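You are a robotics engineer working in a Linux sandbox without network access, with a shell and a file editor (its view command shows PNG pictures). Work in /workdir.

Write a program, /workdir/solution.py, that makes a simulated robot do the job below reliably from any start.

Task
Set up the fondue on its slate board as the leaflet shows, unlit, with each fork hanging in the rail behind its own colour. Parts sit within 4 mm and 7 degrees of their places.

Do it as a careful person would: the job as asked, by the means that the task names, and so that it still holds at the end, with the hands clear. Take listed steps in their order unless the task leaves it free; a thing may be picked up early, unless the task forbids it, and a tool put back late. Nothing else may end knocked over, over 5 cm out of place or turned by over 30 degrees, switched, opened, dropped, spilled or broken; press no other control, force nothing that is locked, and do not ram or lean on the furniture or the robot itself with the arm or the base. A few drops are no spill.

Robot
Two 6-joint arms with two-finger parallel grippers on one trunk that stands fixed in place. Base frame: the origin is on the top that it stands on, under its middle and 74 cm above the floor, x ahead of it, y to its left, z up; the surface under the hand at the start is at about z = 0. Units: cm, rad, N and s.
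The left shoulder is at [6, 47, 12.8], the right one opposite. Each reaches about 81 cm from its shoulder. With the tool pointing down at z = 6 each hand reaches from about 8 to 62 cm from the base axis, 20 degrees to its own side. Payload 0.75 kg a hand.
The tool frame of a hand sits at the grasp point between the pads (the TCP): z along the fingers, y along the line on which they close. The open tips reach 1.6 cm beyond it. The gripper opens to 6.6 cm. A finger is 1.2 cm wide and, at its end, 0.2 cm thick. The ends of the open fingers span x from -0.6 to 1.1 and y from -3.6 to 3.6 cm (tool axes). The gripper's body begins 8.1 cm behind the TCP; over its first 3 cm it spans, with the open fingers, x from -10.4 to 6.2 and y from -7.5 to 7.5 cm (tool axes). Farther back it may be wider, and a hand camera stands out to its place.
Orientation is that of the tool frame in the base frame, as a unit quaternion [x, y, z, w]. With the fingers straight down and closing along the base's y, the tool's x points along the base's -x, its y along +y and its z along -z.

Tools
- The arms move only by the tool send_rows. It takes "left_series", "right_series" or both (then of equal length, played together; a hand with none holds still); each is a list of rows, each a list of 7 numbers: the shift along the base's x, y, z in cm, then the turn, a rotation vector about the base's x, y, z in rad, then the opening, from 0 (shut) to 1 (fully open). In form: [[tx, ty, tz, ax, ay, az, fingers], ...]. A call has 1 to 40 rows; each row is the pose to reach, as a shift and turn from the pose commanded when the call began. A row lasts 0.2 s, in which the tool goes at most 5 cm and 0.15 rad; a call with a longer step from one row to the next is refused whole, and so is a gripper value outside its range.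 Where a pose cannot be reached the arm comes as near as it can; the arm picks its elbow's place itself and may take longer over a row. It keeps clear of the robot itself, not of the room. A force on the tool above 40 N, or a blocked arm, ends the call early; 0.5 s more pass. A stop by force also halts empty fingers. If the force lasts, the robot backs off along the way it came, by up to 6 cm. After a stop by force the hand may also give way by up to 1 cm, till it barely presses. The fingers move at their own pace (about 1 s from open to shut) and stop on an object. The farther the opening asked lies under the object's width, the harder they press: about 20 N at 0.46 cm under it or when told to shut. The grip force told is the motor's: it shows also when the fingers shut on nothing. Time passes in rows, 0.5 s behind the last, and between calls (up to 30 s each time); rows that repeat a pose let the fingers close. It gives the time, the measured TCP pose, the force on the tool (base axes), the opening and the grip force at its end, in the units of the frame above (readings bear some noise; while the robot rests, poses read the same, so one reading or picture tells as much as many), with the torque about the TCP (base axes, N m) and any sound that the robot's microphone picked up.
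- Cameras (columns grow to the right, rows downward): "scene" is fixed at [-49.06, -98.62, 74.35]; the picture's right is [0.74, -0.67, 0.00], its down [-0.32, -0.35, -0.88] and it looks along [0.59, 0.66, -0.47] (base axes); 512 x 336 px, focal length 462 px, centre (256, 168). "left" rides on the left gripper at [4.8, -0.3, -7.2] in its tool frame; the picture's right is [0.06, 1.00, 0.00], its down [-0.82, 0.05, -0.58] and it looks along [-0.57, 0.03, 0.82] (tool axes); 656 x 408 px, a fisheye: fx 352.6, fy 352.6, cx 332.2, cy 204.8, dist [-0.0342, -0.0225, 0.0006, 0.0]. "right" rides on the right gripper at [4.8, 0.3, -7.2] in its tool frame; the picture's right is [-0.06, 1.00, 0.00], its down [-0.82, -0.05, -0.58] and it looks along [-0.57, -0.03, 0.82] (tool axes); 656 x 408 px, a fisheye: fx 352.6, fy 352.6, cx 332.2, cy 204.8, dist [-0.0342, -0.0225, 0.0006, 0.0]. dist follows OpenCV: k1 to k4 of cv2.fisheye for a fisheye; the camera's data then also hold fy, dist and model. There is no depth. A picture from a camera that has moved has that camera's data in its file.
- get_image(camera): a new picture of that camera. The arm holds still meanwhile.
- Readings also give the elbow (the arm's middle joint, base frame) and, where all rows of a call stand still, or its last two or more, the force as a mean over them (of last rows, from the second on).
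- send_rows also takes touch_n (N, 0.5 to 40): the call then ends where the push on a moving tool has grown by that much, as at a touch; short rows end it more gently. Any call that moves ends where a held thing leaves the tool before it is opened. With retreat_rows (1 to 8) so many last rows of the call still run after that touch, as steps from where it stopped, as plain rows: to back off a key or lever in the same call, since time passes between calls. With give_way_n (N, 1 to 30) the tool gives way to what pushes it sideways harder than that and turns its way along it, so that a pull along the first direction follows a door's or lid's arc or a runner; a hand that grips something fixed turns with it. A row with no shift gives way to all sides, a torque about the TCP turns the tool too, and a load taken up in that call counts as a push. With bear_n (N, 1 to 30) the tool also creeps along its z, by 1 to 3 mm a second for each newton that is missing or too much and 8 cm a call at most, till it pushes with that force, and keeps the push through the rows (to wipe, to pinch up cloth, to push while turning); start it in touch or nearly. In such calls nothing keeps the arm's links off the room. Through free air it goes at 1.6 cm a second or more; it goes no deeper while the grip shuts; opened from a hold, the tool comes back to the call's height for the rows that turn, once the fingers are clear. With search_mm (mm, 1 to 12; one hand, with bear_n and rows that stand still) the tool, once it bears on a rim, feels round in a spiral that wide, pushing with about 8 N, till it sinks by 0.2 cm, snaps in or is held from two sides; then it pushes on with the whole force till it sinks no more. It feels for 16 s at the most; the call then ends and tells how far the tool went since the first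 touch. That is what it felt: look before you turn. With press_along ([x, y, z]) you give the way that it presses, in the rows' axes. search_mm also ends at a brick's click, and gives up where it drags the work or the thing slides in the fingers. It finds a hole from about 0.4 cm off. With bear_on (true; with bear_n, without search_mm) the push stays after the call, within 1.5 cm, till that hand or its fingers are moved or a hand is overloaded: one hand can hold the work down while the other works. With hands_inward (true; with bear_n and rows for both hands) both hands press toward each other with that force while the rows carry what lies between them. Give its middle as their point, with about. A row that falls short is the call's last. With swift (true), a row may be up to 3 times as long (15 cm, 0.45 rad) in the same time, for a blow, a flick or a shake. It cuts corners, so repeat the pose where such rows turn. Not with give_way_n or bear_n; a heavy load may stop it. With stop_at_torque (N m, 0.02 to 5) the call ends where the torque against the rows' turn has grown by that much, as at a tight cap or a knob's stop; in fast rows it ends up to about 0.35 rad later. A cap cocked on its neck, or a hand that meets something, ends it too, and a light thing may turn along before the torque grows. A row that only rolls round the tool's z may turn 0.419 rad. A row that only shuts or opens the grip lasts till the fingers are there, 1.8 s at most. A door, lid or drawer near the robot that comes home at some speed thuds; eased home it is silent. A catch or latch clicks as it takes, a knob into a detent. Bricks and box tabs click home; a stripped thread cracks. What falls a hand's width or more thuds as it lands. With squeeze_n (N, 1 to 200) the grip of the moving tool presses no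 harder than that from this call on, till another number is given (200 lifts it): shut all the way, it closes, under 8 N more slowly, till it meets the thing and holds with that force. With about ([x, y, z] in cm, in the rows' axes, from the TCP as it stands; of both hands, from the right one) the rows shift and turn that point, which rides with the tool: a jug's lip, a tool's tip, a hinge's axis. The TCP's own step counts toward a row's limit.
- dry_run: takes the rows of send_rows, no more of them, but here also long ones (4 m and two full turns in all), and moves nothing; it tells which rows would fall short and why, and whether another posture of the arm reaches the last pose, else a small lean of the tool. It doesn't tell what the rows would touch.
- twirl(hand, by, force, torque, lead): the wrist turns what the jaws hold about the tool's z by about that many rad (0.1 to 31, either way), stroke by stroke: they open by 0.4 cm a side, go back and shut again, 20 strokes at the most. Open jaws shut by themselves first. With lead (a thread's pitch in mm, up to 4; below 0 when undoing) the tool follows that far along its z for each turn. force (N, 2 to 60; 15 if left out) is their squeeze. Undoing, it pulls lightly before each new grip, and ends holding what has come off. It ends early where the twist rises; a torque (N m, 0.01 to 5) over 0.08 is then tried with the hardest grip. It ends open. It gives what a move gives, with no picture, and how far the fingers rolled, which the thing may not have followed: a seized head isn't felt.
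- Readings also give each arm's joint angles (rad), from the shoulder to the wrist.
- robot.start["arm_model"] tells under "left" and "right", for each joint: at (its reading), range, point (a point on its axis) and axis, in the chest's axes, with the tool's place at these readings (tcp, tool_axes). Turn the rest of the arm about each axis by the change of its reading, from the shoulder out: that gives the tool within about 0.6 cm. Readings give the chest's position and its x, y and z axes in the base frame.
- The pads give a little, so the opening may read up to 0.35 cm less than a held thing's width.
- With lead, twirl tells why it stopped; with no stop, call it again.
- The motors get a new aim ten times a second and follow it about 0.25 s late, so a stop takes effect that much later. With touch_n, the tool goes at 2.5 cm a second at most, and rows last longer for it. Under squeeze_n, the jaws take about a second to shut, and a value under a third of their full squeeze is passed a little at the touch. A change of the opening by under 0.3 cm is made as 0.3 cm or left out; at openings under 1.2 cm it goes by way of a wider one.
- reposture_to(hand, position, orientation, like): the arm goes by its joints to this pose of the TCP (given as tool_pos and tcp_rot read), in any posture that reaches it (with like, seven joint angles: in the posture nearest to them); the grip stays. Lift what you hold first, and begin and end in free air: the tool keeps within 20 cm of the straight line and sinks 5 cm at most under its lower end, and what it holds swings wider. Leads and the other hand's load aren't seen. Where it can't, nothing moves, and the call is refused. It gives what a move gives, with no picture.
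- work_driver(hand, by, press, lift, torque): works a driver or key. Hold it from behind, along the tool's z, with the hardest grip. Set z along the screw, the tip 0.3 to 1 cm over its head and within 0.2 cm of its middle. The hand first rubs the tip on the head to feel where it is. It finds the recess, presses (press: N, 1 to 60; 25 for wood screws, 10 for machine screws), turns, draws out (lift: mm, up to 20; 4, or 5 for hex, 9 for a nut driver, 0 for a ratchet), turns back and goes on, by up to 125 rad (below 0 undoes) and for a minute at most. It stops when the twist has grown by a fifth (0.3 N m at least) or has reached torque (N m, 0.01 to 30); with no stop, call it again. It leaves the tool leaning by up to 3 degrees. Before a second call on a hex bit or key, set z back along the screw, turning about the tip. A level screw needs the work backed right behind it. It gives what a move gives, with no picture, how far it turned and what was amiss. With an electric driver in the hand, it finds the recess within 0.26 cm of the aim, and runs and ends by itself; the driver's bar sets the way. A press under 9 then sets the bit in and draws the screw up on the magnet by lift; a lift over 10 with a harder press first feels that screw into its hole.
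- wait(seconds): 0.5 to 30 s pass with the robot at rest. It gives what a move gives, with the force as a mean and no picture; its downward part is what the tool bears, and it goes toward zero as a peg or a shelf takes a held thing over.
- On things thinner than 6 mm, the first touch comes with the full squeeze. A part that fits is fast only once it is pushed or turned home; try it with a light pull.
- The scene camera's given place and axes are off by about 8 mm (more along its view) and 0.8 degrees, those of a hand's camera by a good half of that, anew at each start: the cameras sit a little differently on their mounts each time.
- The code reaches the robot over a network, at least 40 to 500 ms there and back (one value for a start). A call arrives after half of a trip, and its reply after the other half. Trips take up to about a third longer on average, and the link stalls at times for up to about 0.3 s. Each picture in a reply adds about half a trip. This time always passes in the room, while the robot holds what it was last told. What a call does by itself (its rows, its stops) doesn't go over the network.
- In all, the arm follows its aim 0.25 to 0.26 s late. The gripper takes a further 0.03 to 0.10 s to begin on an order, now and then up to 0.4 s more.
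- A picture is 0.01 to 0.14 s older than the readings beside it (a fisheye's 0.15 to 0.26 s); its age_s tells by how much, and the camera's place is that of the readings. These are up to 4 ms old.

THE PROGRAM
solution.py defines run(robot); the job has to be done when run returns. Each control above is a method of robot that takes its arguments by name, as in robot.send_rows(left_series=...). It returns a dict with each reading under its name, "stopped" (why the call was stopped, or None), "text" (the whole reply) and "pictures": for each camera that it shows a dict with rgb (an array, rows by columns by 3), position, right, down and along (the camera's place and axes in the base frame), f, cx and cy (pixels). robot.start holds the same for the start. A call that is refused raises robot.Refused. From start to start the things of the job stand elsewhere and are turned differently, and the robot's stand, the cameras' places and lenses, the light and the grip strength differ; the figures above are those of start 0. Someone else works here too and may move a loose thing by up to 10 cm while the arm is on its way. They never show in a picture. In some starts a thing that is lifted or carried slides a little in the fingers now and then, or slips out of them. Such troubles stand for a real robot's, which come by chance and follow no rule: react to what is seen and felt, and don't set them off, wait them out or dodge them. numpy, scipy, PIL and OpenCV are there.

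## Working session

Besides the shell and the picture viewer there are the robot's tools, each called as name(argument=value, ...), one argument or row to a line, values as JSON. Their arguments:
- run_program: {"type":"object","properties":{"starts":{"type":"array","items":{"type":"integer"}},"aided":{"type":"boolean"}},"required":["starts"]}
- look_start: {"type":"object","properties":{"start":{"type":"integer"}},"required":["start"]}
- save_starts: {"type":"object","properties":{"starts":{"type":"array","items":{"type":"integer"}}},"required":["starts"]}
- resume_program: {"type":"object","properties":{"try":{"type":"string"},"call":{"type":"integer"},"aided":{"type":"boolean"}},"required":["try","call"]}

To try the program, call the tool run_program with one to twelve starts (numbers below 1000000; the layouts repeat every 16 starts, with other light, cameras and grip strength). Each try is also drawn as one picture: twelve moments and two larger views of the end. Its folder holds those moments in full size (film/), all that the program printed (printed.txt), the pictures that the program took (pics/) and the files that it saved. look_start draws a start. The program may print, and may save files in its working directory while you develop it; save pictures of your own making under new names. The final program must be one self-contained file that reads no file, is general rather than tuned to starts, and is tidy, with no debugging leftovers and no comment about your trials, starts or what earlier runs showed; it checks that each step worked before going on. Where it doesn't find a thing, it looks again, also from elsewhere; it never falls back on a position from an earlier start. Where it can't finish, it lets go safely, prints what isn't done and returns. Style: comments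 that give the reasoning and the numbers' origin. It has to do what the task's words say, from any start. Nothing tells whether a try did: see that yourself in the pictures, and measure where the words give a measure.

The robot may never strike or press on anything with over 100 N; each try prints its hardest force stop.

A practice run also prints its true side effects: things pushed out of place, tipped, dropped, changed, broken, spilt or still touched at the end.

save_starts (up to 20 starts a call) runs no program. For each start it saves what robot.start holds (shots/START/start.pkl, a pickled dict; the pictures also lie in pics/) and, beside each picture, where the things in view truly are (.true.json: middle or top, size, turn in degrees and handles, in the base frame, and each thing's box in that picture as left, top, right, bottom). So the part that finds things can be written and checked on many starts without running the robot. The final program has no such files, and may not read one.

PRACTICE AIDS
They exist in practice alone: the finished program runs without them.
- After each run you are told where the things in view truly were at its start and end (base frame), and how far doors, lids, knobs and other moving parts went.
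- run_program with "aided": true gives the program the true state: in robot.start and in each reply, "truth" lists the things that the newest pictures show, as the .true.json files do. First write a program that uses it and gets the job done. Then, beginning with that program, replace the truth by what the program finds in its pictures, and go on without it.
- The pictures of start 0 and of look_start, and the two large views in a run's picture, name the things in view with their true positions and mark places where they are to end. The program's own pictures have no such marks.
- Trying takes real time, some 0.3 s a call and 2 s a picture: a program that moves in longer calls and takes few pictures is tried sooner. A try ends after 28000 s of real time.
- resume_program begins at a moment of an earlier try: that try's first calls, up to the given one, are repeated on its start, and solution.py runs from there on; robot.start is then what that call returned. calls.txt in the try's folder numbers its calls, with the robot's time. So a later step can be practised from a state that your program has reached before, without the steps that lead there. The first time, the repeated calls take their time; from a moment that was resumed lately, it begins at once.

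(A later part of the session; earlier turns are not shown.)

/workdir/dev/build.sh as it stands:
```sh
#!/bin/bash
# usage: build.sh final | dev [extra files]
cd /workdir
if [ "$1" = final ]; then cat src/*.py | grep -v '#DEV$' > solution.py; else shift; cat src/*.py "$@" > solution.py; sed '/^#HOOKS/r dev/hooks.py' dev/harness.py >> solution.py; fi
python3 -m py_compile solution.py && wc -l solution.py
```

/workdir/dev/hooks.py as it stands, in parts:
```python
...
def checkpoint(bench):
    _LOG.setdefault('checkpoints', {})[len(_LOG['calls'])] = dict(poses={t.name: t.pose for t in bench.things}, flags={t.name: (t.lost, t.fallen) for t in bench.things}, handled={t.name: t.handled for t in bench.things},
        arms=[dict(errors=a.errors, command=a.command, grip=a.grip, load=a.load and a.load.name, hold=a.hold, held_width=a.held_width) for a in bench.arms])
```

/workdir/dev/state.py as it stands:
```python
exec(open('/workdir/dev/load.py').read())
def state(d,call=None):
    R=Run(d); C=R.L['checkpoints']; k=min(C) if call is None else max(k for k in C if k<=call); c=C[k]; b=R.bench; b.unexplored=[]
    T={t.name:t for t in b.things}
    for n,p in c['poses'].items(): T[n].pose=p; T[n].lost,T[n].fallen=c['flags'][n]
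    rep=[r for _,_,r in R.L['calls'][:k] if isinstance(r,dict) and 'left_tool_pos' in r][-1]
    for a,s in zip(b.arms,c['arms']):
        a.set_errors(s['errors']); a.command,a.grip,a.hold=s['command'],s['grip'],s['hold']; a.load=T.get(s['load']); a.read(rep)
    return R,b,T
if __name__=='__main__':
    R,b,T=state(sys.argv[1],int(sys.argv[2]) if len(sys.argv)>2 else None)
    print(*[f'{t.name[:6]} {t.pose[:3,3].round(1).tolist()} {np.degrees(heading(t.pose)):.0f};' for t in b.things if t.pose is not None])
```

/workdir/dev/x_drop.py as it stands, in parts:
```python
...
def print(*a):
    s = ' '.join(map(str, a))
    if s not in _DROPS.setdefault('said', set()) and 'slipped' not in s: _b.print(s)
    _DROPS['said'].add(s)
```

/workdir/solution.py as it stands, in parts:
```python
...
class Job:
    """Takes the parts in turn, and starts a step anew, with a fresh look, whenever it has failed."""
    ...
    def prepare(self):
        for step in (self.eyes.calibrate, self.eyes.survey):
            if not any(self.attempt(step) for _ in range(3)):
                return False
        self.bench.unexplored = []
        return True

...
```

View /workdir/runs/033_start107/film.png

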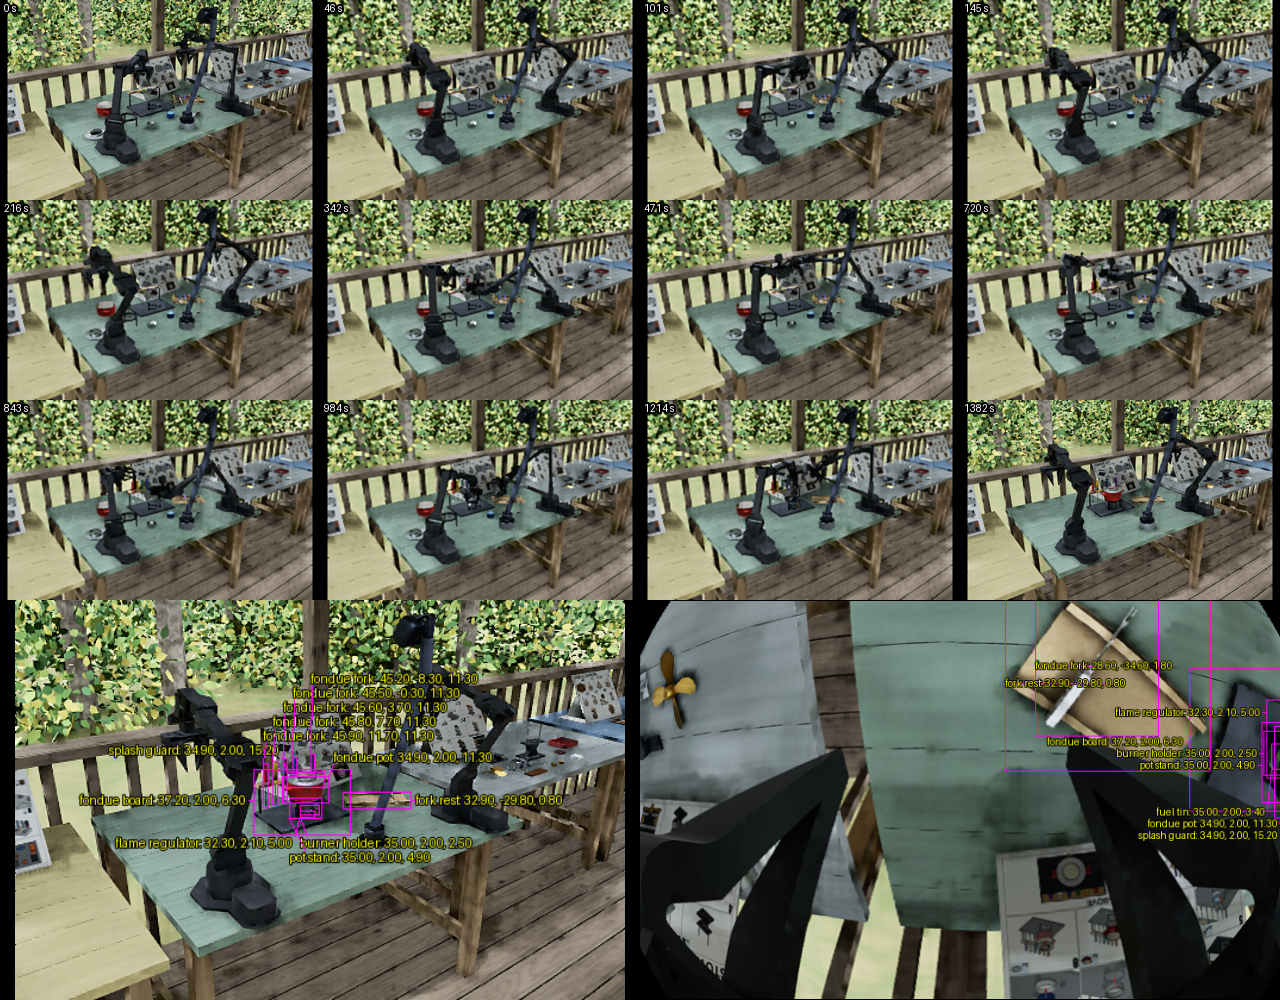

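View /workdir/runs/033_start109/film.png

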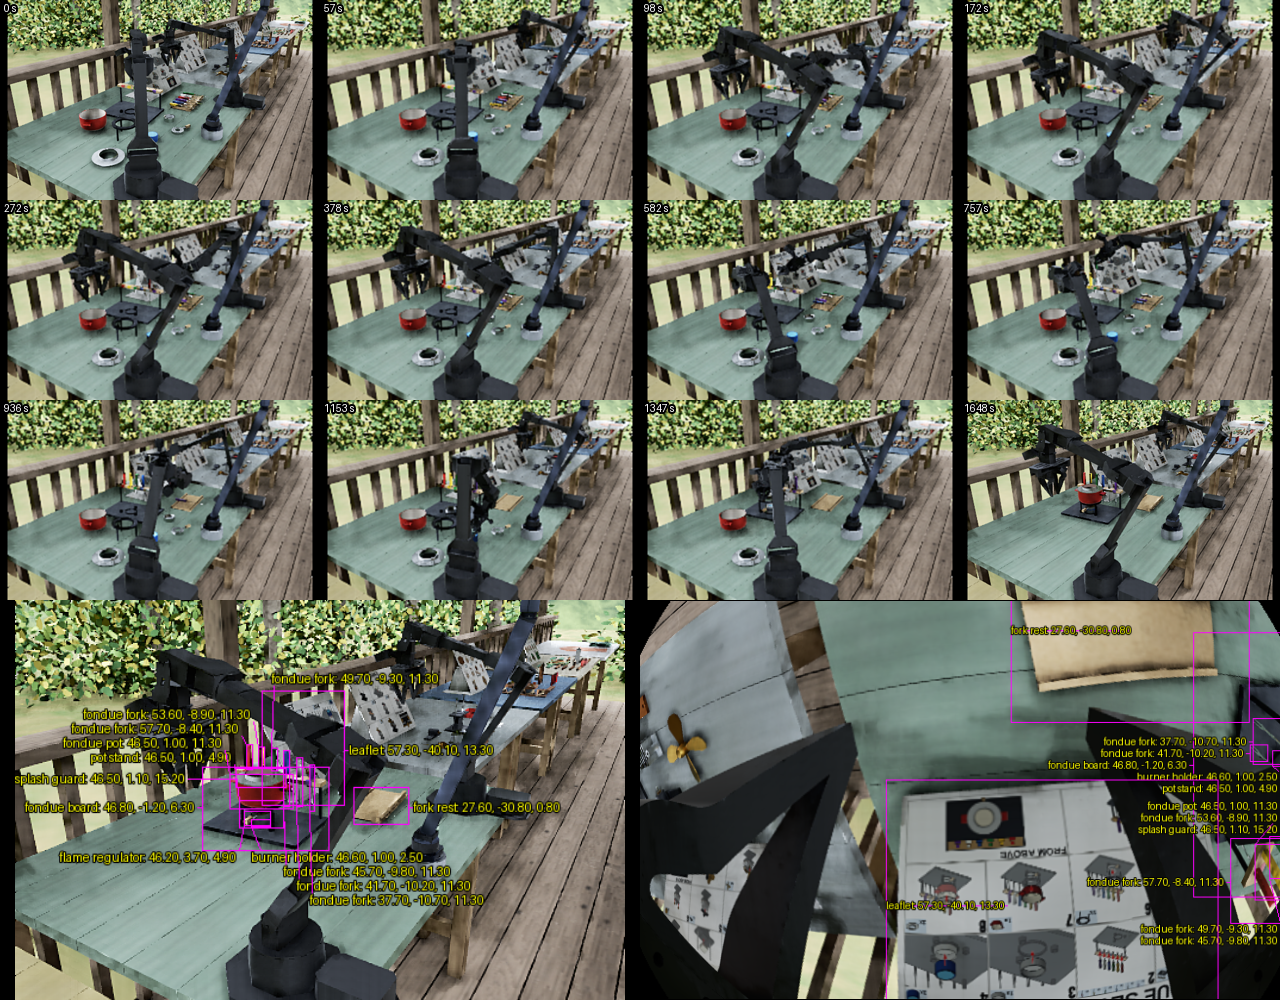

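```bash
cd /workdir && grep -n get_image runs/033_start107/calls.txt | head -90 | tr '\n' ';'; echo; cat dev/harness.py; cat dev/hooks.py; cat dev/t_survey.py; grep -n "#DEV" src/*.py | cut -c1-220
```

```text
4:4 4.9 s get_image;7:7 10.8 s get_image;10:10 16.2 s get_image;15:15 27.9 s get_image;18:18 32.3 s get_image;22:22 41.5 s get_image;27:27 53.3 s get_image;31:31 62.1 s get_image;34:34 65.8 s get_image;38:38 74.7 s get_image;41:41 78.3 s get_image;44:44 81.4 s get_image;47:47 85.1 s get_image;50:50 89.1 s get_image;54:54 97.5 s get_image;58:58 104.6 s get_image;62:62 112.1 s get_image;65:65 114.9 s get_image;68:68 117.7 s get_image;71:71 120.6 s get_image;74:74 123.4 s get_image;77:77 126.4 s get_image;81:81 131.6 s get_image;84:84 134.4 s get_image;87:87 137.3 s get_image;90:90 140.1 s get_image;93:93 142.9 s get_image;96:96 146.0 s get_image;100:100 169.2 s get_image;103:103 172.4 s get_image;106:106 175.6 s get_image;109:109 179.2 s get_image;113:113 184.8 s get_image;116:116 187.9 s get_image;119:119 191.1 s get_image;122:122 194.8 s get_image;126:126 202.7 s get_image;129:129 205.6 s get_image;132:132 208.4 s get_image;135:135 211.2 s get_image;138:138 214.1 s get_image;141:141 217.1 s get_image;145:145 222.3 s get_image;148:148 225.1 s get_image;151:151 227.9 s get_image;154:154 230.8 s get_image;157:157 233.6 s get_image;160:160 236.7 s get_image;164:164 243.8 s get_image;167:167 246.8 s get_image;170:170 250.1 s get_image;173:173 253.7 s get_image;177:177 259.3 s get_image;180:180 262.4 s get_image;183:183 265.7 s get_image;186:186 269.3 s get_image;191:191 280.7 s get_image;195:195 283.8 s get_image;211:211 308.5 s get_image;215:215 318.0 s get_image;249:249 345.4 s get_image;251:251 346.3 s get_image;256:256 356.8 s get_image;259:259 359.7 s get_image;262:262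 362.5 s get_image;265:265 365.3 s get_image;268:268 368.1 s get_image;271:271 371.2 s get_image;275:275 376.4 s get_image;278:278 379.2 s get_image;281:281 382.1 s get_image;284:284 384.9 s get_image;287:287 387.8 s get_image;290:290 390.9 s get_image;294:294 398.4 s get_image;297:297 401.4 s get_image;300:300 404.6 s get_image;303:303 408.3 s get_image;307:307 414.0 s get_image;310:310 417.1 s get_image;313:313 420.3 s get_image;316:316 424.1 s get_image;323:323 439.4 s get_image;329:329 444.0 s get_image;350:350 466.5 s get_image;353:353 471.8 s get_image;386:386 498.0 s get_image;388:388 498.9 s get_image;396:396 517.1 s get_image;400:400 520.4 s get_image;

# ======================= development harness (never part of the final file) =======================
import pickle as _pickle, time as _time, traceback as _traceback
_LOG = dict(calls=[], views=[], notes=[])
_STATE = dict(truth=None, t=0.0, tag='')
def _strip(reply):
    r = dict(reply)
    r['pictures'] = {c: {k: v for k, v in p.items() if k != 'rgb'} for c, p in (reply.get('pictures') or {}).items()}
    return r
class _Recorder:
    def __init__(s, robot):
        s._r, s.start, s.Refused = robot, robot.start, robot.Refused
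        _LOG['start'] = _strip(robot.start); _STATE['truth'] = robot.start.get('truth')
    def __getattr__(s, name):
        def call(**kw):
            try:
                reply = getattr(s._r, name)(**kw)
            except s.Refused as e:
                _LOG['calls'].append((name, kw, str(e))); raise
            _LOG['calls'].append((name, kw, _strip(reply)))
            if reply.get('truth'): _STATE['truth'] = reply['truth']
            _STATE['t'] = reply.get('t', _STATE['t'])
            if name == 'send_rows' and (reply['stopped'] or 'short' in reply['text']): note('STOP', reply['stopped'], reply['text'][:300].replace('\n', ' | '))
            return reply
        return call
def note(*a):
    line = f"[{len(_LOG['calls'])} v{len(_LOG['views'])-1} {_STATE['t']:.0f}s] " + ' '.join(str(np.round(x, 3).tolist() if isinstance(x, (np.ndarray, float, np.floating)) else x) for x in a)
    _LOG['notes'].append(line)
    if _STATE.get('echo'): print(line)
_picture = Arm.picture
def _logged_picture(arm):
    v = _picture(arm); v.index = len(_LOG['views'])
    _LOG['views'].append(dict(call=len(_LOG['calls']), side=arm.side, tag=_STATE['tag'], q={a.side: a.q for a in (arm, arm.other)},
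                              opening={a.side: a.opening for a in (arm, arm.other)}, errors={a.side: a.errors.copy() for a in (arm, arm.other)}))
    return v
Arm.picture = _logged_picture
_solve = Calibration.solve
def _logged_solve(self):
    r = _solve(self); b = self.bench.board.pose
    _STATE.setdefault('costs', []).append(int(self.cost))
    if len(self.fingers) == 2 and not _STATE.get('said'):
        _STATE['said'] = 1
        note('calib', _STATE['costs'], self.jumps, r, self.values[30:], *[a.errors for a in self.bench.arms])
    _LOG['errors'] = {a.side: a.errors.copy() for a in self.bench.arms}; _LOG['board'] = b
    return r
Calibration.solve = _logged_solve
#HOOKS
_run = run
def run(robot):
    t0 = _time.process_time()
    try:
        _run(_Recorder(robot))
    except Exception:
        note(_traceback.format_exc()); print(_traceback.format_exc()[-900:])
    finally:
        note('cpu', _time.process_time() - t0)
        if not _STATE.get('echo'):
            _pickle.dump(_LOG, open('log.pkl', 'wb')); open('notes.txt', 'w').write('\n'.join(_LOG['notes']) + '\n')
def shown(what, part, fit, views, quiet=False):
    _LOG.setdefault('fits', []).append(dict(what=what, name=part.name, pose=fit.pose, before=part.pose, views=[v.index for v in views], cams=[v.pose for v in views], match=fit.match,
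        poses={t.name: t.pose for t in _STATE['bench'].things}, board=_STATE['bench'].board.pose, credit=getattr(fit, 'credit', None), count=fit.count))
    before = fit.pose if part.pose is None else part.pose; nose = getattr(part, 'nose', np.eye(4))
    if not quiet: note('  %s#%d' % (what, len(_LOG['fits']) - 1), fit.count, round(fit.match, 2), round(getattr(fit, 'credit', 0), 2) or '', 'turn', to_step(fit.pose @ inv(before))[:3].round(2), 'nose', (fit.pose @ nose - before @ nose)[:3, 3].round(2))
_bench_init = Bench.__init__
def _logged_bench(self, robot):
    _bench_init(self, robot); _STATE['bench'] = self
Bench.__init__ = _logged_bench
def truly(part):
    T = _STATE['truth'] or []
    B = [t for t in T if t['name'] == 'fondue board']; P = [t for t in T if t['name'] == ('fondue fork' if isinstance(part, Fork) else part.name)]
    if not B or not P or part.pose is None: return ''
    t = min(P, key=lambda t: np.linalg.norm(t['centre'] - part.pose[:3, 3])); b = shift(*B[0]['centre'][:2]) @ turn('z', np.radians(B[0]['yaw']))
    return 'TRUE %s %.0f' % (point(inv(b), t['centre']).round(2).tolist(), np.degrees(wrap(np.radians(t['yaw'] - B[0]['yaw']))))
def checkpoint(bench):
    _LOG.setdefault('checkpoints', {})[len(_LOG['calls'])] = dict(poses={t.name: t.pose for t in bench.things}, flags={t.name: (t.lost, t.fallen) for t in bench.things}, handled={t.name: t.handled for t in bench.things},
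        arms=[dict(errors=a.errors, command=a.command, grip=a.grip, load=a.load and a.load.name, hold=a.hold, held_width=a.held_width) for a in bench.arms])
__name__='x'
exec(open('/workdir/dev/state.py').read())
for d in sorted(glob.glob('runs/'+sys.argv[1])):
    R,b,T=state(d); k=min(R.L['checkpoints']); old={n:t.pose for n,t in T.items()}
    idx=[i for i,v in enumerate(R.V) if v['call']<=k]
    first=min(min(f['views']) for f in R.L['fits'] if f['what'].startswith('search'))
    idx=idx[-12:] if idx[-1]-first<12 else idx[-20:-8]
    views=[R.view(i) for i in idx]; e=Eyes(b); res={}
    shown=lambda w,t,f,v,quiet=0: res.__setitem__(t.name,f.credit)
    for t in b.things[1:]: t.pose,t.lost=None,True
    flats={}; t0=time.time()
    for t in sorted(b.things[1:],key=lambda t:t.least_credit): e.search(t,views,flats)
    print(d[5:],f'{time.time()-t0:.0f}s',*[f"{t.name[:2]}{100*res.get(t.name,0):.0f}"+('LOST' if t.lost else 'NEW' if old[t.name] is None else '' if np.linalg.norm((t.pose-old[t.name])[:3,3])<.4 else f'({np.linalg.norm((t.pose-old[t.name])[:3,3]):.1f})') for t in b.things[1:]])
src/60_calibration.py:50:        note('calib view rejected')  #DEV
src/65_eyes.py:76:        fit.views = views  #DEV
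src/65_eyes.py:98:        if best: shown('search ' + thing.name, thing, best, best.views, quiet=best.credit > thing.least_credit + 0.1 and len(_LOG['views']) < 40 or best.credit < thing.least_credit - 0.15)  #DEV
src/65_eyes.py:196:        shown('confirm', part, fit, [view])  #DEV
src/65_eyes.py:209:        if not good or fit.match < 0.6 or np.linalg.norm((fit.pose - pose)[:3, 3]) > 0.5: shown('register', thing, fit, [view])  #DEV
src/65_eyes.py:248:                note('    view', len(q), cost[i], np.array(hidden)[:, i].astype(int), np.linalg.norm(eyes[i] - targets[0]).round(), np.arcsin(sight[i, 2]), np.degrees(np.arctan2(sight[i, 1], sight[i, 0
src/65_eyes.py:272:        shown('hold', part, fit, views)  #DEV
src/65_eyes.py:288:        note('    free', free.match, to_step(inv(goal) @ free.pose).round(2), 'home', home.match, len(views))  #DEV
src/65_eyes.py:289:        shown('inspect', part, fit, views)  #DEV
src/75_hands.py:32:        note('  at grip', *arm.miss(tool, np.eye(4)), arm.lag)  #DEV
src/75_hands.py:35:        note('  closed', arm.opening, *arm.miss(tool, np.eye(4)))  #DEV
src/75_hands.py:46:        note('  lifted', arm.opening, *arm.miss(shift(z=depth + HOVER) @ tool, np.eye(4)), arm.lag)  #DEV
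src/75_hands.py:86:            note('    lower', above, offset[:2], twist, 'lag', arm.lag, 'owed', owed, arm.opening)  #DEV
src/75_hands.py:114:            note('  lowered', above, part.pose[2, 3] - goal[2, 3], truly(part))  #DEV
src/75_hands.py:118:            arm.other.picture()  #DEV
src/75_hands.py:148:        note('  placed', to_step(inv(goal) @ part.pose).round(2), truly(part))  #DEV
src/80_job.py:31:            note('TROUBLE', trouble)  #DEV
src/80_job.py:40:        checkpoint(bench)  #DEV
src/80_job.py:51:                note('MOVE', part.name, move.arm.side, move.cost, 'tilt', 180 - np.degrees(lean(move.grip)), move.roll, (inv(bench.board.pose) @ move.goal)[:3, 3])  #DEV
```

```bash
cd /workdir && cp solution.py tmp/solution_033.py && cat > dev/x_prepare.py <<'EOF'
def run(robot):
    job = Job(robot)
    job.prepare()
    checkpoint(job.bench)
    print('lost:', [t.name for t in job.bench.things if t.lost])
EOF
dev/build.sh dev dev/x_prepare.py; cat dev/state.py; cat dev/n.sh; cat dev/fits.py; df -h /workdir | tail -1; nproc; ls runs/032_start5 runs/028_start39 | head -30
```

```text
2267 solution.py
exec(open('/workdir/dev/load.py').read())
def state(d,call=None):
    R=Run(d); C=R.L['checkpoints']; k=min(C) if call is None else max(k for k in C if k<=call); c=C[k]; b=R.bench; b.unexplored=[]
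    T={t.name:t for t in b.things}
    for n,p in c['poses'].items(): T[n].pose=p; T[n].lost,T[n].fallen=c['flags'][n]
    rep=[r for _,_,r in R.L['calls'][:k] if isinstance(r,dict) and 'left_tool_pos' in r][-1]
    for a,s in zip(b.arms,c['arms']):
        a.set_errors(s['errors']); a.command,a.grip,a.hold=s['command'],s['grip'],s['hold']; a.load=T.get(s['load']); a.read(rep)
    return R,b,T
if __name__=='__main__':
    R,b,T=state(sys.argv[1],int(sys.argv[2]) if len(sys.argv)>2 else None)
    print(*[f'{t.name[:6]} {t.pose[:3,3].round(1).tolist()} {np.degrees(heading(t.pose)):.0f};' for t in b.things if t.pose is not None])
#!/bin/bash
# compact notes: n.sh RUNGLOB [extra pattern to drop]
for d in /workdir/runs/$1*; do echo "== $(basename $d)"; grep -v " lower \|at grip\|closed \|lifted\|confirm\|settled\|${2:-zzzz}" $d/notes.txt | sed -E 's/^\[([0-9]+) v-?[0-9]+ [0-9]+s\] +/\1 /; s/, / /g; s/-0\.0([] ])/0\1/g; s/0\.0([] ])/0\1/g; s/([[ -])0\./\1./g' | cut -c1-140; done
exec(open('/workdir/dev/load.py').read())
R=Run(sys.argv[1]); ims=[]; k=float(os.environ.get('K',1.5)); crop=eval(os.environ.get('C','(420,560)'))
T={t.name:t for t in R.bench.things}
for a in sys.argv[2:]:
    if a[0]=='v':
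        v=R.view(int(a[1:])); ims.append(lab(draw(v,[],k),a)); continue
    f=R.L['fits'][int(a)]
    for i,c in zip(f['views'],f['cams']):
        v=R.view(i); v.place(c)
        ims.append(lab(draw(v,[(T[f['name']].shape,f['pose'])]+([(board_shape,f.get('board',R.L['board']))] if os.environ.get('B') else []),k,crop),f"{f['what']}#{a} v{i} {f['match']:.2f}"))
if os.path.exists('/workdir/tmp/a.png'): os.remove('/workdir/tmp/a.png')
n=int(os.environ.get('N',3)); h=max(i.shape[0] for i in ims); w=max(i.shape[1] for i in ims)
out=np.zeros((h*((len(ims)+n-1)//n),w*min(n,len(ims)),3),'u1')
for j,i in enumerate(ims): out[j//n*h:j//n*h+i.shape[0],j%n*w:j%n*w+i.shape[1]]=i
cv2.imwrite('/workdir/tmp/a.png',out[...,::-1])
/dev/vda        252G  2.0G   80G   3% /
2
runs/028_start39:
calls.txt
film.png
log.pkl
notes.txt
printed.txt
solution.py

runs/032_start5:
calls.txt
film.png
log.pkl
notes.txt
printed.txt
solution.py
```

run_program(
  starts=[107,200,201,202,203,204,205,206,207,208,209,210],
)

```text
start 107: the program ran to its end; ended at 199 s after 123 calls; force stops 0; side effects: none; picture: runs/034_start107/film.png
truly, at the start (base frame, cm): fondue board middle [37.2, 2.0, 6.3], turned -92.0 degrees; burner holder middle [13.4, 17.6, 1.1], turned 117.0 degrees; fuel tin middle [17.1, -0.3, 1.6], turned 175.0 degrees; flame regulator middle [10.3, -15.6, 0.9], turned -91.0 degrees; pot stand middle [21.9, 29.7, 3.5], turned -96.0 degrees; fondue pot middle [46.1, 33.2, 3.6], turned 156.0 degrees; splash guard middle [22.9, 50.9, 1.1], turned -141.0 degrees; fondue fork middle [30.7, -31.0, 1.8], turned -120.0 degrees; fondue fork middle [37.0, -20.1, 1.8], turned -120.0 degrees; fondue fork middle [26.5, -38.3, 1.8], turned -120.0 degrees; fondue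 fork middle [34.9, -23.7, 1.8], turned -120.0 degrees; fondue fork middle [28.6, -34.6, 1.8], turned -120.0 degrees; fondue fork middle [32.8, -27.4, 1.8], turned -120.0 degrees; fork rest middle [32.9, -29.8, 0.8], turned -120.0 degrees; leaflet middle [63.5, -21.1, 13.3], turned -80.0 degrees
truly, at the end (base frame, cm): fondue board middle [37.2, 2.0, 6.3], turned -92.0 degrees; burner holder middle [13.4, 17.6, 1.1], turned 117.0 degrees; fuel tin middle [17.1, -0.3, 1.6], turned 175.0 degrees; flame regulator middle [10.3, -15.6, 0.9], turned -91.0 degrees; pot stand middle [21.9, 29.7, 3.5], turned -96.0 degrees; fondue pot middle [46.1, 33.2, 3.6], turned 156.0 degrees; splash guard middle [22.9, 50.9, 1.1], turned -141.0 degrees; fondue fork middle [30.7, -31.0, 1.8], turned -120.0 degrees; fondue fork middle [37.0, -20.1, 1.8], turned -120.0 degrees; fondue fork middle [26.5, -38.3, 1.8], turned -120.0 degrees; fondue fork middle [34.9, -23.7, 1.8], turned -120.0 degrees; fondue fork middle [28.6, -34.6, 1.8], turned -120.0 degrees; fondue fork middle [32.8, -27.4, 1.8], turned -120.0 degrees; fork rest middle [32.9, -29.8, 0.8], turned -120.0 degrees; leaflet middle [63.5, -21.1, 13.3], turned -80.0 degrees
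lost: ['white fork']

start 200: the program ran to its end; ended at 137 s after 88 calls; force stops 0; side effects: none; picture: runs/034_start200/film.png
truly, at the start (base frame, cm): fondue board middle [51.8, 0.7, 6.3], turned -9.0 degrees; burner holder middle [35.0, 22.3, 1.1], turned -3.0 degrees; fuel tin middle [21.2, -4.1, 1.6], turned 64.0 degrees; flame regulator middle [21.0, -25.6, 0.9], turned -82.0 degrees; pot stand middle [22.5, 20.0, 3.5], turned -115.0 degrees; fondue pot middle [54.9, 28.2, 3.6], turned -71.0 degrees; splash guard middle [28.5, 42.6, 1.1], turned 41.0 degrees; fondue fork middle [34.7, -38.7, 1.8], turned -96.0 degrees; fondue fork middle [36.1, -26.2, 1.8], turned -96.0 degrees; fondue fork middle [33.7, -47.0, 1.8], turned -96.0 degrees; fondue fork middle [35.6, -30.3, 1.8], turned -96.0 degrees; fondue fork middle [34.2, -42.9, 1.8], turned -96.0 degrees; fondue fork middle [35.2, -34.5, 1.8], turned -96.0 degrees; fork rest middle [36.2, -36.8, 0.8], turned -96.0 degrees; leaflet middle [58.7, -36.3, 13.3], turned -98.0 degrees
truly, at the end (base frame, cm): fondue board middle [51.8, 0.7, 6.3], turned -9.0 degrees; burner holder middle [35.0, 22.3, 1.1], turned -3.0 degrees; fuel tin middle [21.2, -4.1, 1.6], turned 64.0 degrees; flame regulator middle [21.0, -25.6, 0.9], turned -82.0 degrees; pot stand middle [22.5, 20.0, 3.5], turned -115.0 degrees; fondue pot middle [54.9, 28.2, 3.6], turned -71.0 degrees; splash guard middle [28.5, 42.6, 1.1], turned 41.0 degrees; fondue fork middle [34.7, -38.7, 1.8], turned -96.0 degrees; fondue fork middle [36.1, -26.2, 1.8], turned -96.0 degrees; fondue fork middle [33.7, -47.0, 1.8], turned -96.0 degrees; fondue fork middle [35.6, -30.3, 1.8], turned -96.0 degrees;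 fondue fork middle [34.2, -42.9, 1.8], turned -96.0 degrees; fondue fork middle [35.2, -34.5, 1.8], turned -96.0 degrees; fork rest middle [36.2, -36.8, 0.8], turned -96.0 degrees; leaflet middle [58.7, -36.3, 13.3], turned -98.0 degrees
lost: []

start 201: the program ran to its end; ended at 155 s after 93 calls; force stops 0; side effects: none; picture: runs/034_start201/film.png
truly, at the start (base frame, cm): fondue board middle [41.9, 5.3, 6.3], turned -91.0 degrees; burner holder middle [17.3, 12.9, 1.1], turned 148.0 degrees; fuel tin middle [14.7, 28.7, 1.6], turned -1.0 degrees; flame regulator middle [23.1, 1.3, 0.9], turned 139.0 degrees; pot stand middle [26.8, 28.0, 3.5], turned -86.0 degrees; fondue pot middle [66.1, 22.1, 3.6], turned 28.0 degrees; splash guard middle [38.6, 54.1, 1.1], turned -180.0 degrees; fondue fork middle [25.2, -27.2, 1.8], turned -112.0 degrees; fondue fork middle [30.0, -15.6, 1.8], turned -112.0 degrees; fondue fork middle [22.0, -35.0, 1.8], turned -112.0 degrees; fondue fork middle [28.4, -19.5, 1.8], turned -112.0 degrees; fondue fork middle [23.6, -31.1, 1.8], turned -112.0 degrees; fondue fork middle [26.8, -23.4, 1.8], turned -112.0 degrees; fork rest middle [27.2, -25.8, 0.8], turned -112.0 degrees; leaflet middle [67.1, -21.0, 13.3], turned -81.0 degrees
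truly, at the end (base frame, cm): fondue board middle [41.9, 5.3, 6.3], turned -91.0 degrees; burner holder middle [17.3, 12.9, 1.1], turned 148.0 degrees; fuel tin middle [14.7, 28.7, 1.6], turned -1.0 degrees; flame regulator middle [23.1, 1.3, 0.9], turned 139.0 degrees; pot stand middle [26.8, 28.0, 3.5], turned -86.0 degrees; fondue pot middle [66.1, 22.1, 3.6], turned 28.0 degrees; splash guard middle [38.6, 54.1, 1.1], turned -180.0 degrees; fondue fork middle [25.2, -27.2, 1.8], turned -112.0 degrees; fondue fork middle [30.0, -15.6, 1.8], turned -112.0 degrees; fondue fork middle [22.0, -35.0, 1.8], turned -112.0 degrees; fondue fork middle [28.4, -19.5, 1.8], turned -112.0 degrees; fondue fork middle [23.6, -31.1, 1.8], turned -112.0 degrees; fondue fork middle [26.8, -23.4, 1.8], turned -112.0 degrees; fork rest middle [27.2, -25.8, 0.8], turned -112.0 degrees
lost: []

start 202: the program ran to its end; ended at 135 s after 93 calls; force stops 0; side effects: none; picture: runs/034_start202/film.png
truly, at the start (base frame, cm): fondue board middle [41.9, -3.4, 6.3], turned -91.0 degrees; burner holder middle [18.5, 2.2, 1.1], turned -172.0 degrees; fuel tin middle [16.0, -10.0, 1.6], turned 160.0 degrees; flame regulator middle [24.8, -15.9, 0.9], turned -80.0 degrees; pot stand middle [22.5, 23.1, 3.5], turned -178.0 degrees; fondue pot middle [54.3, 24.9, 3.6], turned -28.0 degrees; splash guard middle [25.2, 44.7, 1.1], turned -86.0 degrees; fondue fork middle [35.0, -38.4, 1.8], turned -123.0 degrees; fondue fork middle [41.7, -27.8, 1.8], turned -123.0 degrees; fondue fork middle [30.5, -45.5, 1.8], turned -123.0 degrees; fondue fork middle [39.5, -31.3, 1.8], turned -123.0 degrees; fondue fork middle [32.7, -41.9, 1.8], turned -123.0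 degrees; fondue fork middle [37.2, -34.8, 1.8], turned -123.0 degrees; fork rest middle [37.2, -37.3, 0.8], turned -123.0 degrees; leaflet middle [69.0, -28.6, 13.3], turned -101.0 degrees
truly, at the end (base frame, cm): fondue board middle [41.9, -3.4, 6.3], turned -91.0 degrees; burner holder middle [18.5, 2.2, 1.1], turned -172.0 degrees; fuel tin middle [16.0, -10.0, 1.6], turned 160.0 degrees; flame regulator middle [24.8, -15.9, 0.9], turned -80.0 degrees; pot stand middle [22.5, 23.1, 3.5], turned -178.0 degrees; fondue pot middle [54.3, 24.9, 3.6], turned -28.0 degrees; splash guard middle [25.2, 44.7, 1.1], turned -86.0 degrees; fondue fork middle [35.0, -38.4, 1.8], turned -123.0 degrees; fondue fork middle [41.7, -27.8, 1.8], turned -123.0 degrees; fondue fork middle [30.5, -45.5, 1.8], turned -123.0 degrees; fondue fork middle [39.5, -31.3, 1.8], turned -123.0 degrees; fondue fork middle [32.7, -41.9, 1.8], turned -123.0 degrees; fondue fork middle [37.2, -34.8, 1.8], turned -123.0 degrees; fork rest middle [37.2, -37.3, 0.8], turned -123.0 degrees
lost: []

start 203: the program ran to its end; ended at 160 s after 94 calls; force stops 0; side effects: none; picture: runs/034_start203/film.png
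truly, at the start (base frame, cm): fondue board middle [37.2, 2.0, 6.3], turned -92.0 degrees; burner holder middle [13.4, 17.6, 1.1], turned 117.0 degrees; fuel tin middle [17.1, -0.3, 1.6], turned 175.0 degrees; flame regulator middle [10.3, -15.6, 0.9], turned -91.0 degrees; pot stand middle [21.9, 29.7, 3.5], turned -96.0 degrees; fondue pot middle [46.1, 33.2, 3.6], turned 156.0 degrees; splash guard middle [22.9, 50.9, 1.1], turned -141.0 degrees; fondue fork middle [30.7, -31.0, 1.8], turned -120.0 degrees; fondue fork middle [37.0, -20.1, 1.8], turned -120.0 degrees; fondue fork middle [26.5, -38.3, 1.8], turned -120.0 degrees; fondue fork middle [34.9, -23.7, 1.8], turned -120.0 degrees; fondue fork middle [28.6, -34.6, 1.8], turned -120.0 degrees; fondue fork middle [32.8, -27.4, 1.8], turned -120.0 degrees; fork rest middle [32.9, -29.8, 0.8], turned -120.0 degrees; leaflet middle [63.5, -21.1, 13.3], turned -80.0 degrees
truly, at the end (base frame, cm): fondue board middle [37.2, 2.0, 6.3], turned -92.0 degrees; burner holder middle [13.4, 17.6, 1.1], turned 117.0 degrees; fuel tin middle [17.1, -0.3, 1.6], turned 175.0 degrees; flame regulator middle [10.3, -15.6, 0.9], turned -91.0 degrees; pot stand middle [21.9, 29.7, 3.5], turned -96.0 degrees; fondue pot middle [46.1, 33.2, 3.6], turned 156.0 degrees; splash guard middle [22.9, 50.9, 1.1], turned -141.0 degrees; fondue fork middle [30.7, -31.0, 1.8], turned -120.0 degrees; fondue fork middle [37.0, -20.1, 1.8], turned -120.0 degrees; fondue fork middle [26.5, -38.3, 1.8], turned -120.0 degrees; fondue fork middle [34.9, -23.7, 1.8], turned -120.0 degrees; fondue fork middle [28.6, -34.6, 1.8], turned -120.0 degrees; fondue fork middle [32.8, -27.4, 1.8], turned -120.0 degrees; fork rest middle [32.9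, -29.8, 0.8], turned -120.0 degrees
lost: []

start 204: the program ran to its end; ended at 179 s after 103 calls; force stops 0; side effects: none; picture: runs/034_start204/film.png
truly, at the start (base frame, cm): fondue board middle [36.9, -9.4, 6.3], turned -91.0 degrees; burner holder middle [14.3, -3.6, 1.1], turned -102.0 degrees; fuel tin middle [17.7, -13.5, 1.6], turned 103.0 degrees; flame regulator middle [16.8, -23.3, 0.9], turned -10.0 degrees; pot stand middle [24.7, 14.4, 3.5], turned -97.0 degrees; fondue pot middle [43.1, 18.5, 3.6], turned -1.0 degrees; splash guard middle [33.0, 39.7, 1.1], turned -42.0 degrees; fondue fork middle [33.0, -43.7, 1.8], turned -82.0 degrees; fondue fork middle [31.3, -31.2, 1.8], turned -82.0 degrees; fondue fork middle [34.2, -52.0, 1.8], turned -82.0 degrees; fondue fork middle [31.9, -35.4, 1.8], turned -82.0 degrees; fondue fork middle [33.6, -47.8, 1.8], turned -82.0 degrees; fondue fork middle [32.4, -39.5, 1.8], turned -82.0 degrees; fork rest middle [34.0, -41.4, 0.8], turned -82.0 degrees; leaflet middle [64.4, -39.7, 13.3], turned -102.0 degrees
truly, at the end (base frame, cm): fondue board middle [36.9, -9.4, 6.3], turned -91.0 degrees; burner holder middle [14.3, -3.6, 1.1], turned -102.0 degrees; fuel tin middle [17.7, -13.5, 1.6], turned 103.0 degrees; flame regulator middle [16.8, -23.3, 0.9], turned -10.0 degrees; pot stand middle [24.7, 14.4, 3.5], turned -97.0 degrees; fondue pot middle [43.1, 18.5, 3.6], turned -1.0 degrees; splash guard middle [33.0, 39.7, 1.1], turned -42.0 degrees; fondue fork middle [33.0, -43.7, 1.8], turned -82.0 degrees; fondue fork middle [31.3, -31.2, 1.8], turned -82.0 degrees; fondue fork middle [34.2, -52.0, 1.8], turned -82.0 degrees; fondue fork middle [31.9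, -35.4, 1.8], turned -82.0 degrees; fondue fork middle [33.6, -47.8, 1.8], turned -82.0 degrees; fondue fork middle [32.4, -39.5, 1.8], turned -82.0 degrees; fork rest middle [34.0, -41.4, 0.8], turned -82.0 degrees
lost: []

start 205: the program ran to its end; ended at 174 s after 97 calls; force stops 0; side effects: none; picture: runs/034_start205/film.png
truly, at the start (base frame, cm): fondue board middle [46.8, -1.2, 6.3], turned -174.0 degrees; burner holder middle [25.0, -3.7, 1.1], turned -98.0 degrees; fuel tin middle [21.1, 18.6, 1.6], turned 103.0 degrees; flame regulator middle [14.2, 3.0, 0.9], turned -110.0 degrees; pot stand middle [33.9, 21.9, 3.5], turned 119.0 degrees; fondue pot middle [52.9, 22.9, 3.6], turned -65.0 degrees; splash guard middle [28.2, 40.0, 1.1], turned 103.0 degrees; fondue fork middle [26.5, -33.0, 1.8], turned -84.0 degrees; fondue fork middle [25.3, -20.4, 1.8], turned -84.0 degrees; fondue fork middle [27.3, -41.3, 1.8], turned -84.0 degrees; fondue fork middle [25.7, -24.6, 1.8], turned -84.0 degrees; fondue fork middle [26.9, -37.2, 1.8], turned -84.0 degrees; fondue fork middle [26.1, -28.8, 1.8], turned -84.0 degrees; fork rest middle [27.6, -30.8, 0.8], turned -84.0 degrees; leaflet middle [57.3, -40.1, 13.3], turned -90.0 degrees
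truly, at the end (base frame, cm): fondue board middle [46.8, -1.2, 6.3], turned -174.0 degrees; burner holder middle [25.0, -3.7, 1.1], turned -98.0 degrees; fuel tin middle [21.1, 18.6, 1.6], turned 103.0 degrees; flame regulator middle [14.2, 3.0, 0.9], turned -110.0 degrees; pot stand middle [33.9, 21.9, 3.5], turned 119.0 degrees; fondue pot middle [52.9, 22.9, 3.6], turned -65.0 degrees; splash guard middle [28.2, 40.0, 1.1], turned 103.0 degrees; fondue fork middle [26.5, -33.0, 1.8], turned -84.0 degrees; fondue fork middle [25.3, -20.4, 1.8], turned -84.0 degrees; fondue fork middle [27.3, -41.3, 1.8], turned -84.0 degrees; fondue fork middle [25.7, -24.6, 1.8], turned -84.0 degrees; fondue fork middle [26.9, -37.2, 1.8], turned -84.0 degrees; fondue fork middle [26.1, -28.8, 1.8], turned -84.0 degrees; fork rest middle [27.6, -30.8, 0.8], turned -84.0 degrees; leaflet middle [57.3, -40.1, 13.3], turned -90.0 degrees
lost: []

start 206: the program ran to its end; ended at 145 s after 95 calls; force stops 0; side effects: none; picture: runs/034_start206/film.png
truly, at the start (base frame, cm): fondue board middle [41.4, -1.5, 6.3], turned -94.0 degrees; burner holder middle [14.7, -12.8, 1.1], turned 95.0 degrees; fuel tin middle [25.6, -0.8, 1.6], turned -95.0 degrees; flame regulator middle [16.0, -1.4, 0.9], turned -109.0 degrees; pot stand middle [18.2, 18.7, 3.5], turned 27.0 degrees; fondue pot middle [49.8, 29.4, 3.6], turned 20.0 degrees; splash guard middle [28.1, 41.1, 1.1], turned -48.0 degrees; fondue fork middle [28.7, -37.2, 1.8], turned -106.0 degrees; fondue fork middle [32.1, -25.1, 1.8], turned -106.0 degrees; fondue fork middle [26.4, -45.3, 1.8], turned -106.0 degrees; fondue fork middle [31.0, -29.1, 1.8], turned -106.0 degrees; fondue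 fork middle [27.5, -41.2, 1.8], turned -106.0 degrees; fondue fork middle [29.8, -33.1, 1.8], turned -106.0 degrees; fork rest middle [30.5, -35.5, 0.8], turned -106.0 degrees
truly, at the end (base frame, cm): fondue board middle [41.4, -1.5, 6.3], turned -94.0 degrees; burner holder middle [14.7, -12.8, 1.1], turned 95.0 degrees; fuel tin middle [25.6, -0.8, 1.6], turned -95.0 degrees; flame regulator middle [16.0, -1.4, 0.9], turned -109.0 degrees; pot stand middle [18.2, 18.7, 3.5], turned 27.0 degrees; fondue pot middle [49.8, 29.4, 3.6], turned 20.0 degrees; splash guard middle [28.1, 41.1, 1.1], turned -48.0 degrees; fondue fork middle [28.7, -37.2, 1.8], turned -106.0 degrees; fondue fork middle [32.1, -25.1, 1.8], turned -106.0 degrees; fondue fork middle [26.4, -45.3, 1.8], turned -106.0 degrees; fondue fork middle [31.0, -29.1, 1.8], turned -106.0 degrees; fondue fork middle [27.5, -41.2, 1.8], turned -106.0 degrees; fondue fork middle [29.8, -33.1, 1.8], turned -106.0 degrees; fork rest middle [30.5, -35.5, 0.8], turned -106.0 degrees
lost: []

start 207: the program ran to its end; ended at 140 s after 95 calls; force stops 0; side effects: none; picture: runs/034_start207/film.png
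truly, at the start (base frame, cm): fondue board middle [44.0, 4.1, 6.3], turned 177.0 degrees; burner holder middle [16.4, 11.1, 1.1], turned 20.0 degrees; fuel tin middle [21.0, -0.3, 1.6], turned 24.0 degrees; flame regulator middle [37.3, -13.0, 0.9], turned 8.0 degrees; pot stand middle [26.7, 25.0, 3.5], turned -89.0 degrees; fondue pot middle [47.8, 31.6, 3.6], turned -151.0 degrees; splash guard middle [26.9, 45.3, 1.1], turned 72.0 degrees; fondue fork middle [31.6, -33.4, 1.8], turned -85.0 degrees; fondue fork middle [30.5, -20.8, 1.8], turned -85.0 degrees; fondue fork middle [32.3, -41.8, 1.8], turned -85.0 degrees; fondue fork middle [30.9, -25.0, 1.8], turned -85.0 degrees; fondue fork middle [31.9, -37.6, 1.8], turned -85.0 degrees; fondue fork middle [31.2, -29.2, 1.8], turned -85.0 degrees; fork rest middle [32.7, -31.2, 0.8], turned -85.0 degrees; leaflet middle [58.9, -31.5, 13.3], turned -98.0 degrees
truly, at the end (base frame, cm): fondue board middle [44.0, 4.1, 6.3], turned 177.0 degrees; burner holder middle [16.4, 11.1, 1.1], turned 20.0 degrees; fuel tin middle [21.0, -0.3, 1.6], turned 24.0 degrees; flame regulator middle [37.3, -13.0, 0.9], turned 8.0 degrees; pot stand middle [26.7, 25.0, 3.5], turned -89.0 degrees; fondue pot middle [47.8, 31.6, 3.6], turned -151.0 degrees; splash guard middle [26.9, 45.3, 1.1], turned 72.0 degrees; fondue fork middle [31.6, -33.4, 1.8], turned -85.0 degrees; fondue fork middle [30.5, -20.8, 1.8], turned -85.0 degrees; fondue fork middle [32.3, -41.8, 1.8], turned -85.0 degrees; fondue fork middle [30.9, -25.0, 1.8], turned -85.0 degrees; fondue fork middle [31.9, -37.6, 1.8], turned -85.0 degrees; fondue fork middle [31.2, -29.2, 1.8], turned -85.0 degrees; fork rest middle [32.7, -31.2, 0.8], turned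 -85.0 degrees
lost: []

start 208: the program ran to its end; ended at 195 s after 123 calls; force stops 0; side effects: none; picture: runs/034_start208/film.png
truly, at the start (base frame, cm): fondue board middle [41.3, 3.6, 6.3], turned -89.0 degrees; burner holder middle [13.3, 4.3, 1.1], turned -38.0 degrees; fuel tin middle [25.7, 3.4, 1.6], turned 113.0 degrees; flame regulator middle [22.5, -9.7, 0.9], turned -116.0 degrees; pot stand middle [36.6, 27.4, 3.5], turned -95.0 degrees; fondue pot middle [54.8, 33.8, 3.6], turned -109.0 degrees; splash guard middle [27.8, 49.7, 1.1], turned 148.0 degrees; fondue fork middle [34.3, -33.7, 1.8], turned -89.0 degrees; fondue fork middle [34.0, -21.1, 1.8], turned -89.0 degrees; fondue fork middle [34.5, -42.1, 1.8], turned -89.0 degrees; fondue fork middle [34.1, -25.3, 1.8], turned -89.0 degrees; fondue fork middle [34.4, -37.9, 1.8], turned -89.0 degrees; fondue fork middle [34.2, -29.5, 1.8], turned -89.0 degrees; fork rest middle [35.6, -31.5, 0.8], turned -89.0 degrees; leaflet middle [70.8, -31.1, 13.3], turned -83.0 degrees
truly, at the end (base frame, cm): fondue board middle [41.3, 3.6, 6.3], turned -89.0 degrees; burner holder middle [13.3, 4.3, 1.1], turned -38.0 degrees; fuel tin middle [25.7, 3.4, 1.6], turned 113.0 degrees; flame regulator middle [22.5, -9.7, 0.9], turned -116.0 degrees; pot stand middle [36.6, 27.4, 3.5], turned -95.0 degrees; fondue pot middle [54.8, 33.8, 3.6], turned -109.0 degrees; splash guard middle [27.8, 49.7, 1.1], turned 148.0 degrees; fondue fork middle [34.3, -33.7, 1.8], turned -89.0 degrees; fondue fork middle [34.0, -21.1, 1.8], turned -89.0 degrees; fondue fork middle [34.5, -42.1, 1.8], turned -89.0 degrees; fondue fork middle [34.1, -25.3, 1.8], turned -89.0 degrees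; fondue fork middle [34.4, -37.9, 1.8], turned -89.0 degrees; fondue fork middle [34.2, -29.5, 1.8], turned -89.0 degrees; fork rest middle [35.6, -31.5, 0.8], turned -89.0 degrees; leaflet middle [70.8, -31.1, 13.3], turned -83.0 degrees
lost: ['white fork']

start 209: the program ran to its end; ended at 151 s after 99 calls; force stops 0; side effects: none; picture: runs/034_start209/film.png
truly, at the start (base frame, cm): fondue board middle [42.3, -3.2, 6.3], turned -92.0 degrees; burner holder middle [23.7, -11.4, 1.1], turned 31.0 degrees; fuel tin middle [13.2, -13.9, 1.6], turned 177.0 degrees; flame regulator middle [11.4, 5.8, 0.9], turned 110.0 degrees; pot stand middle [22.0, 24.5, 3.5], turned 66.0 degrees; fondue pot middle [43.6, 24.6, 3.6], turned 143.0 degrees; splash guard middle [30.2, 47.4, 1.1], turned -4.0 degrees; fondue fork middle [32.5, -37.6, 1.8], turned -87.0 degrees; fondue fork middle [31.7, -25.0, 1.8], turned -87.0 degrees; fondue fork middle [33.0, -46.0, 1.8], turned -87.0 degrees; fondue fork middle [32.0, -29.2, 1.8], turned -87.0 degrees; fondue fork middle [32.7, -41.8, 1.8], turned -87.0 degrees; fondue fork middle [32.2, -33.4, 1.8], turned -87.0 degrees; fork rest middle [33.6, -35.4, 0.8], turned -87.0 degrees
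truly, at the end (base frame, cm): fondue board middle [42.3, -3.2, 6.3], turned -92.0 degrees; burner holder middle [23.7, -11.4, 1.1], turned 31.0 degrees; fuel tin middle [13.2, -13.9, 1.6], turned 177.0 degrees; flame regulator middle [11.4, 5.8, 0.9], turned 110.0 degrees; pot stand middle [22.0, 24.5, 3.5], turned 66.0 degrees; fondue pot middle [43.6, 24.6, 3.6], turned 143.0 degrees; splash guard middle [30.2, 47.4, 1.1], turned -4.0 degrees; fondue fork middle [32.5, -37.6, 1.8], turned -87.0 degrees; fondue fork middle [31.7, -25.0, 1.8], turned -87.0 degrees; fondue fork middle [33.0, -46.0, 1.8], turned -87.0 degrees; fondue fork middle [32.0, -29.2, 1.8], turned -87.0 degrees; fondue fork middle [32.7, -41.8, 1.8], turned -87.0 degrees; fondue fork middle [32.2, -33.4, 1.8], turned -87.0 degrees; fork rest middle [33.6, -35.4, 0.8], turned -87.0 degrees
lost: []

start 210: the program ran to its end; ended at 126 s after 89 calls; force stops 0; side effects: none; picture: runs/034_start210/film.png
truly, at the start (base frame, cm): fondue board middle [48.4, -1.3, 6.3], turned -2.0 degrees; burner holder middle [34.4, 19.1, 1.1], turned -102.0 degrees; fuel tin middle [17.4, 8.6, 1.6], turned -6.0 degrees; flame regulator middle [23.5, -9.4, 0.9], turned -25.0 degrees; pot stand middle [18.4, 23.1, 3.5], turned 166.0 degrees; fondue pot middle [47.9, 31.5, 3.6], turned -176.0 degrees; splash guard middle [27.5, 41.3, 1.1], turned -133.0 degrees; fondue fork middle [28.3, -37.8, 1.8], turned -68.0 degrees; fondue fork middle [23.5, -26.1, 1.8], turned -68.0 degrees; fondue fork middle [31.5, -45.6, 1.8], turned -68.0 degrees; fondue fork middle [25.1, -30.0, 1.8], turned -68.0 degrees; fondue fork middle [29.9, -41.7, 1.8], turned -68.0 degrees; fondue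 fork middle [26.7, -33.9, 1.8], turned -68.0 degrees; fork rest middle [28.7, -35.3, 0.8], turned -68.0 degrees; leaflet middle [60.9, -39.1, 13.3], turned -82.0 degrees
truly, at the end (base frame, cm): fondue board middle [48.4, -1.3, 6.3], turned -2.0 degrees; burner holder middle [34.4, 19.1, 1.1], turned -102.0 degrees; fuel tin middle [17.4, 8.6, 1.6], turned -6.0 degrees; flame regulator middle [23.5, -9.4, 0.9], turned -25.0 degrees; pot stand middle [18.4, 23.1, 3.5], turned 166.0 degrees; fondue pot middle [47.9, 31.5, 3.6], turned -176.0 degrees; splash guard middle [27.5, 41.3, 1.1], turned -133.0 degrees; fondue fork middle [28.3, -37.8, 1.8], turned -68.0 degrees; fondue fork middle [23.5, -26.1, 1.8], turned -68.0 degrees; fondue fork middle [31.5, -45.6, 1.8], turned -68.0 degrees; fondue fork middle [25.1, -30.0, 1.8], turned -68.0 degrees; fondue fork middle [29.9, -41.7, 1.8], turned -68.0 degrees; fondue fork middle [26.7, -33.9, 1.8], turned -68.0 degrees; fork rest middle [28.7, -35.3, 0.8], turned -68.0 degrees
lost: []
```

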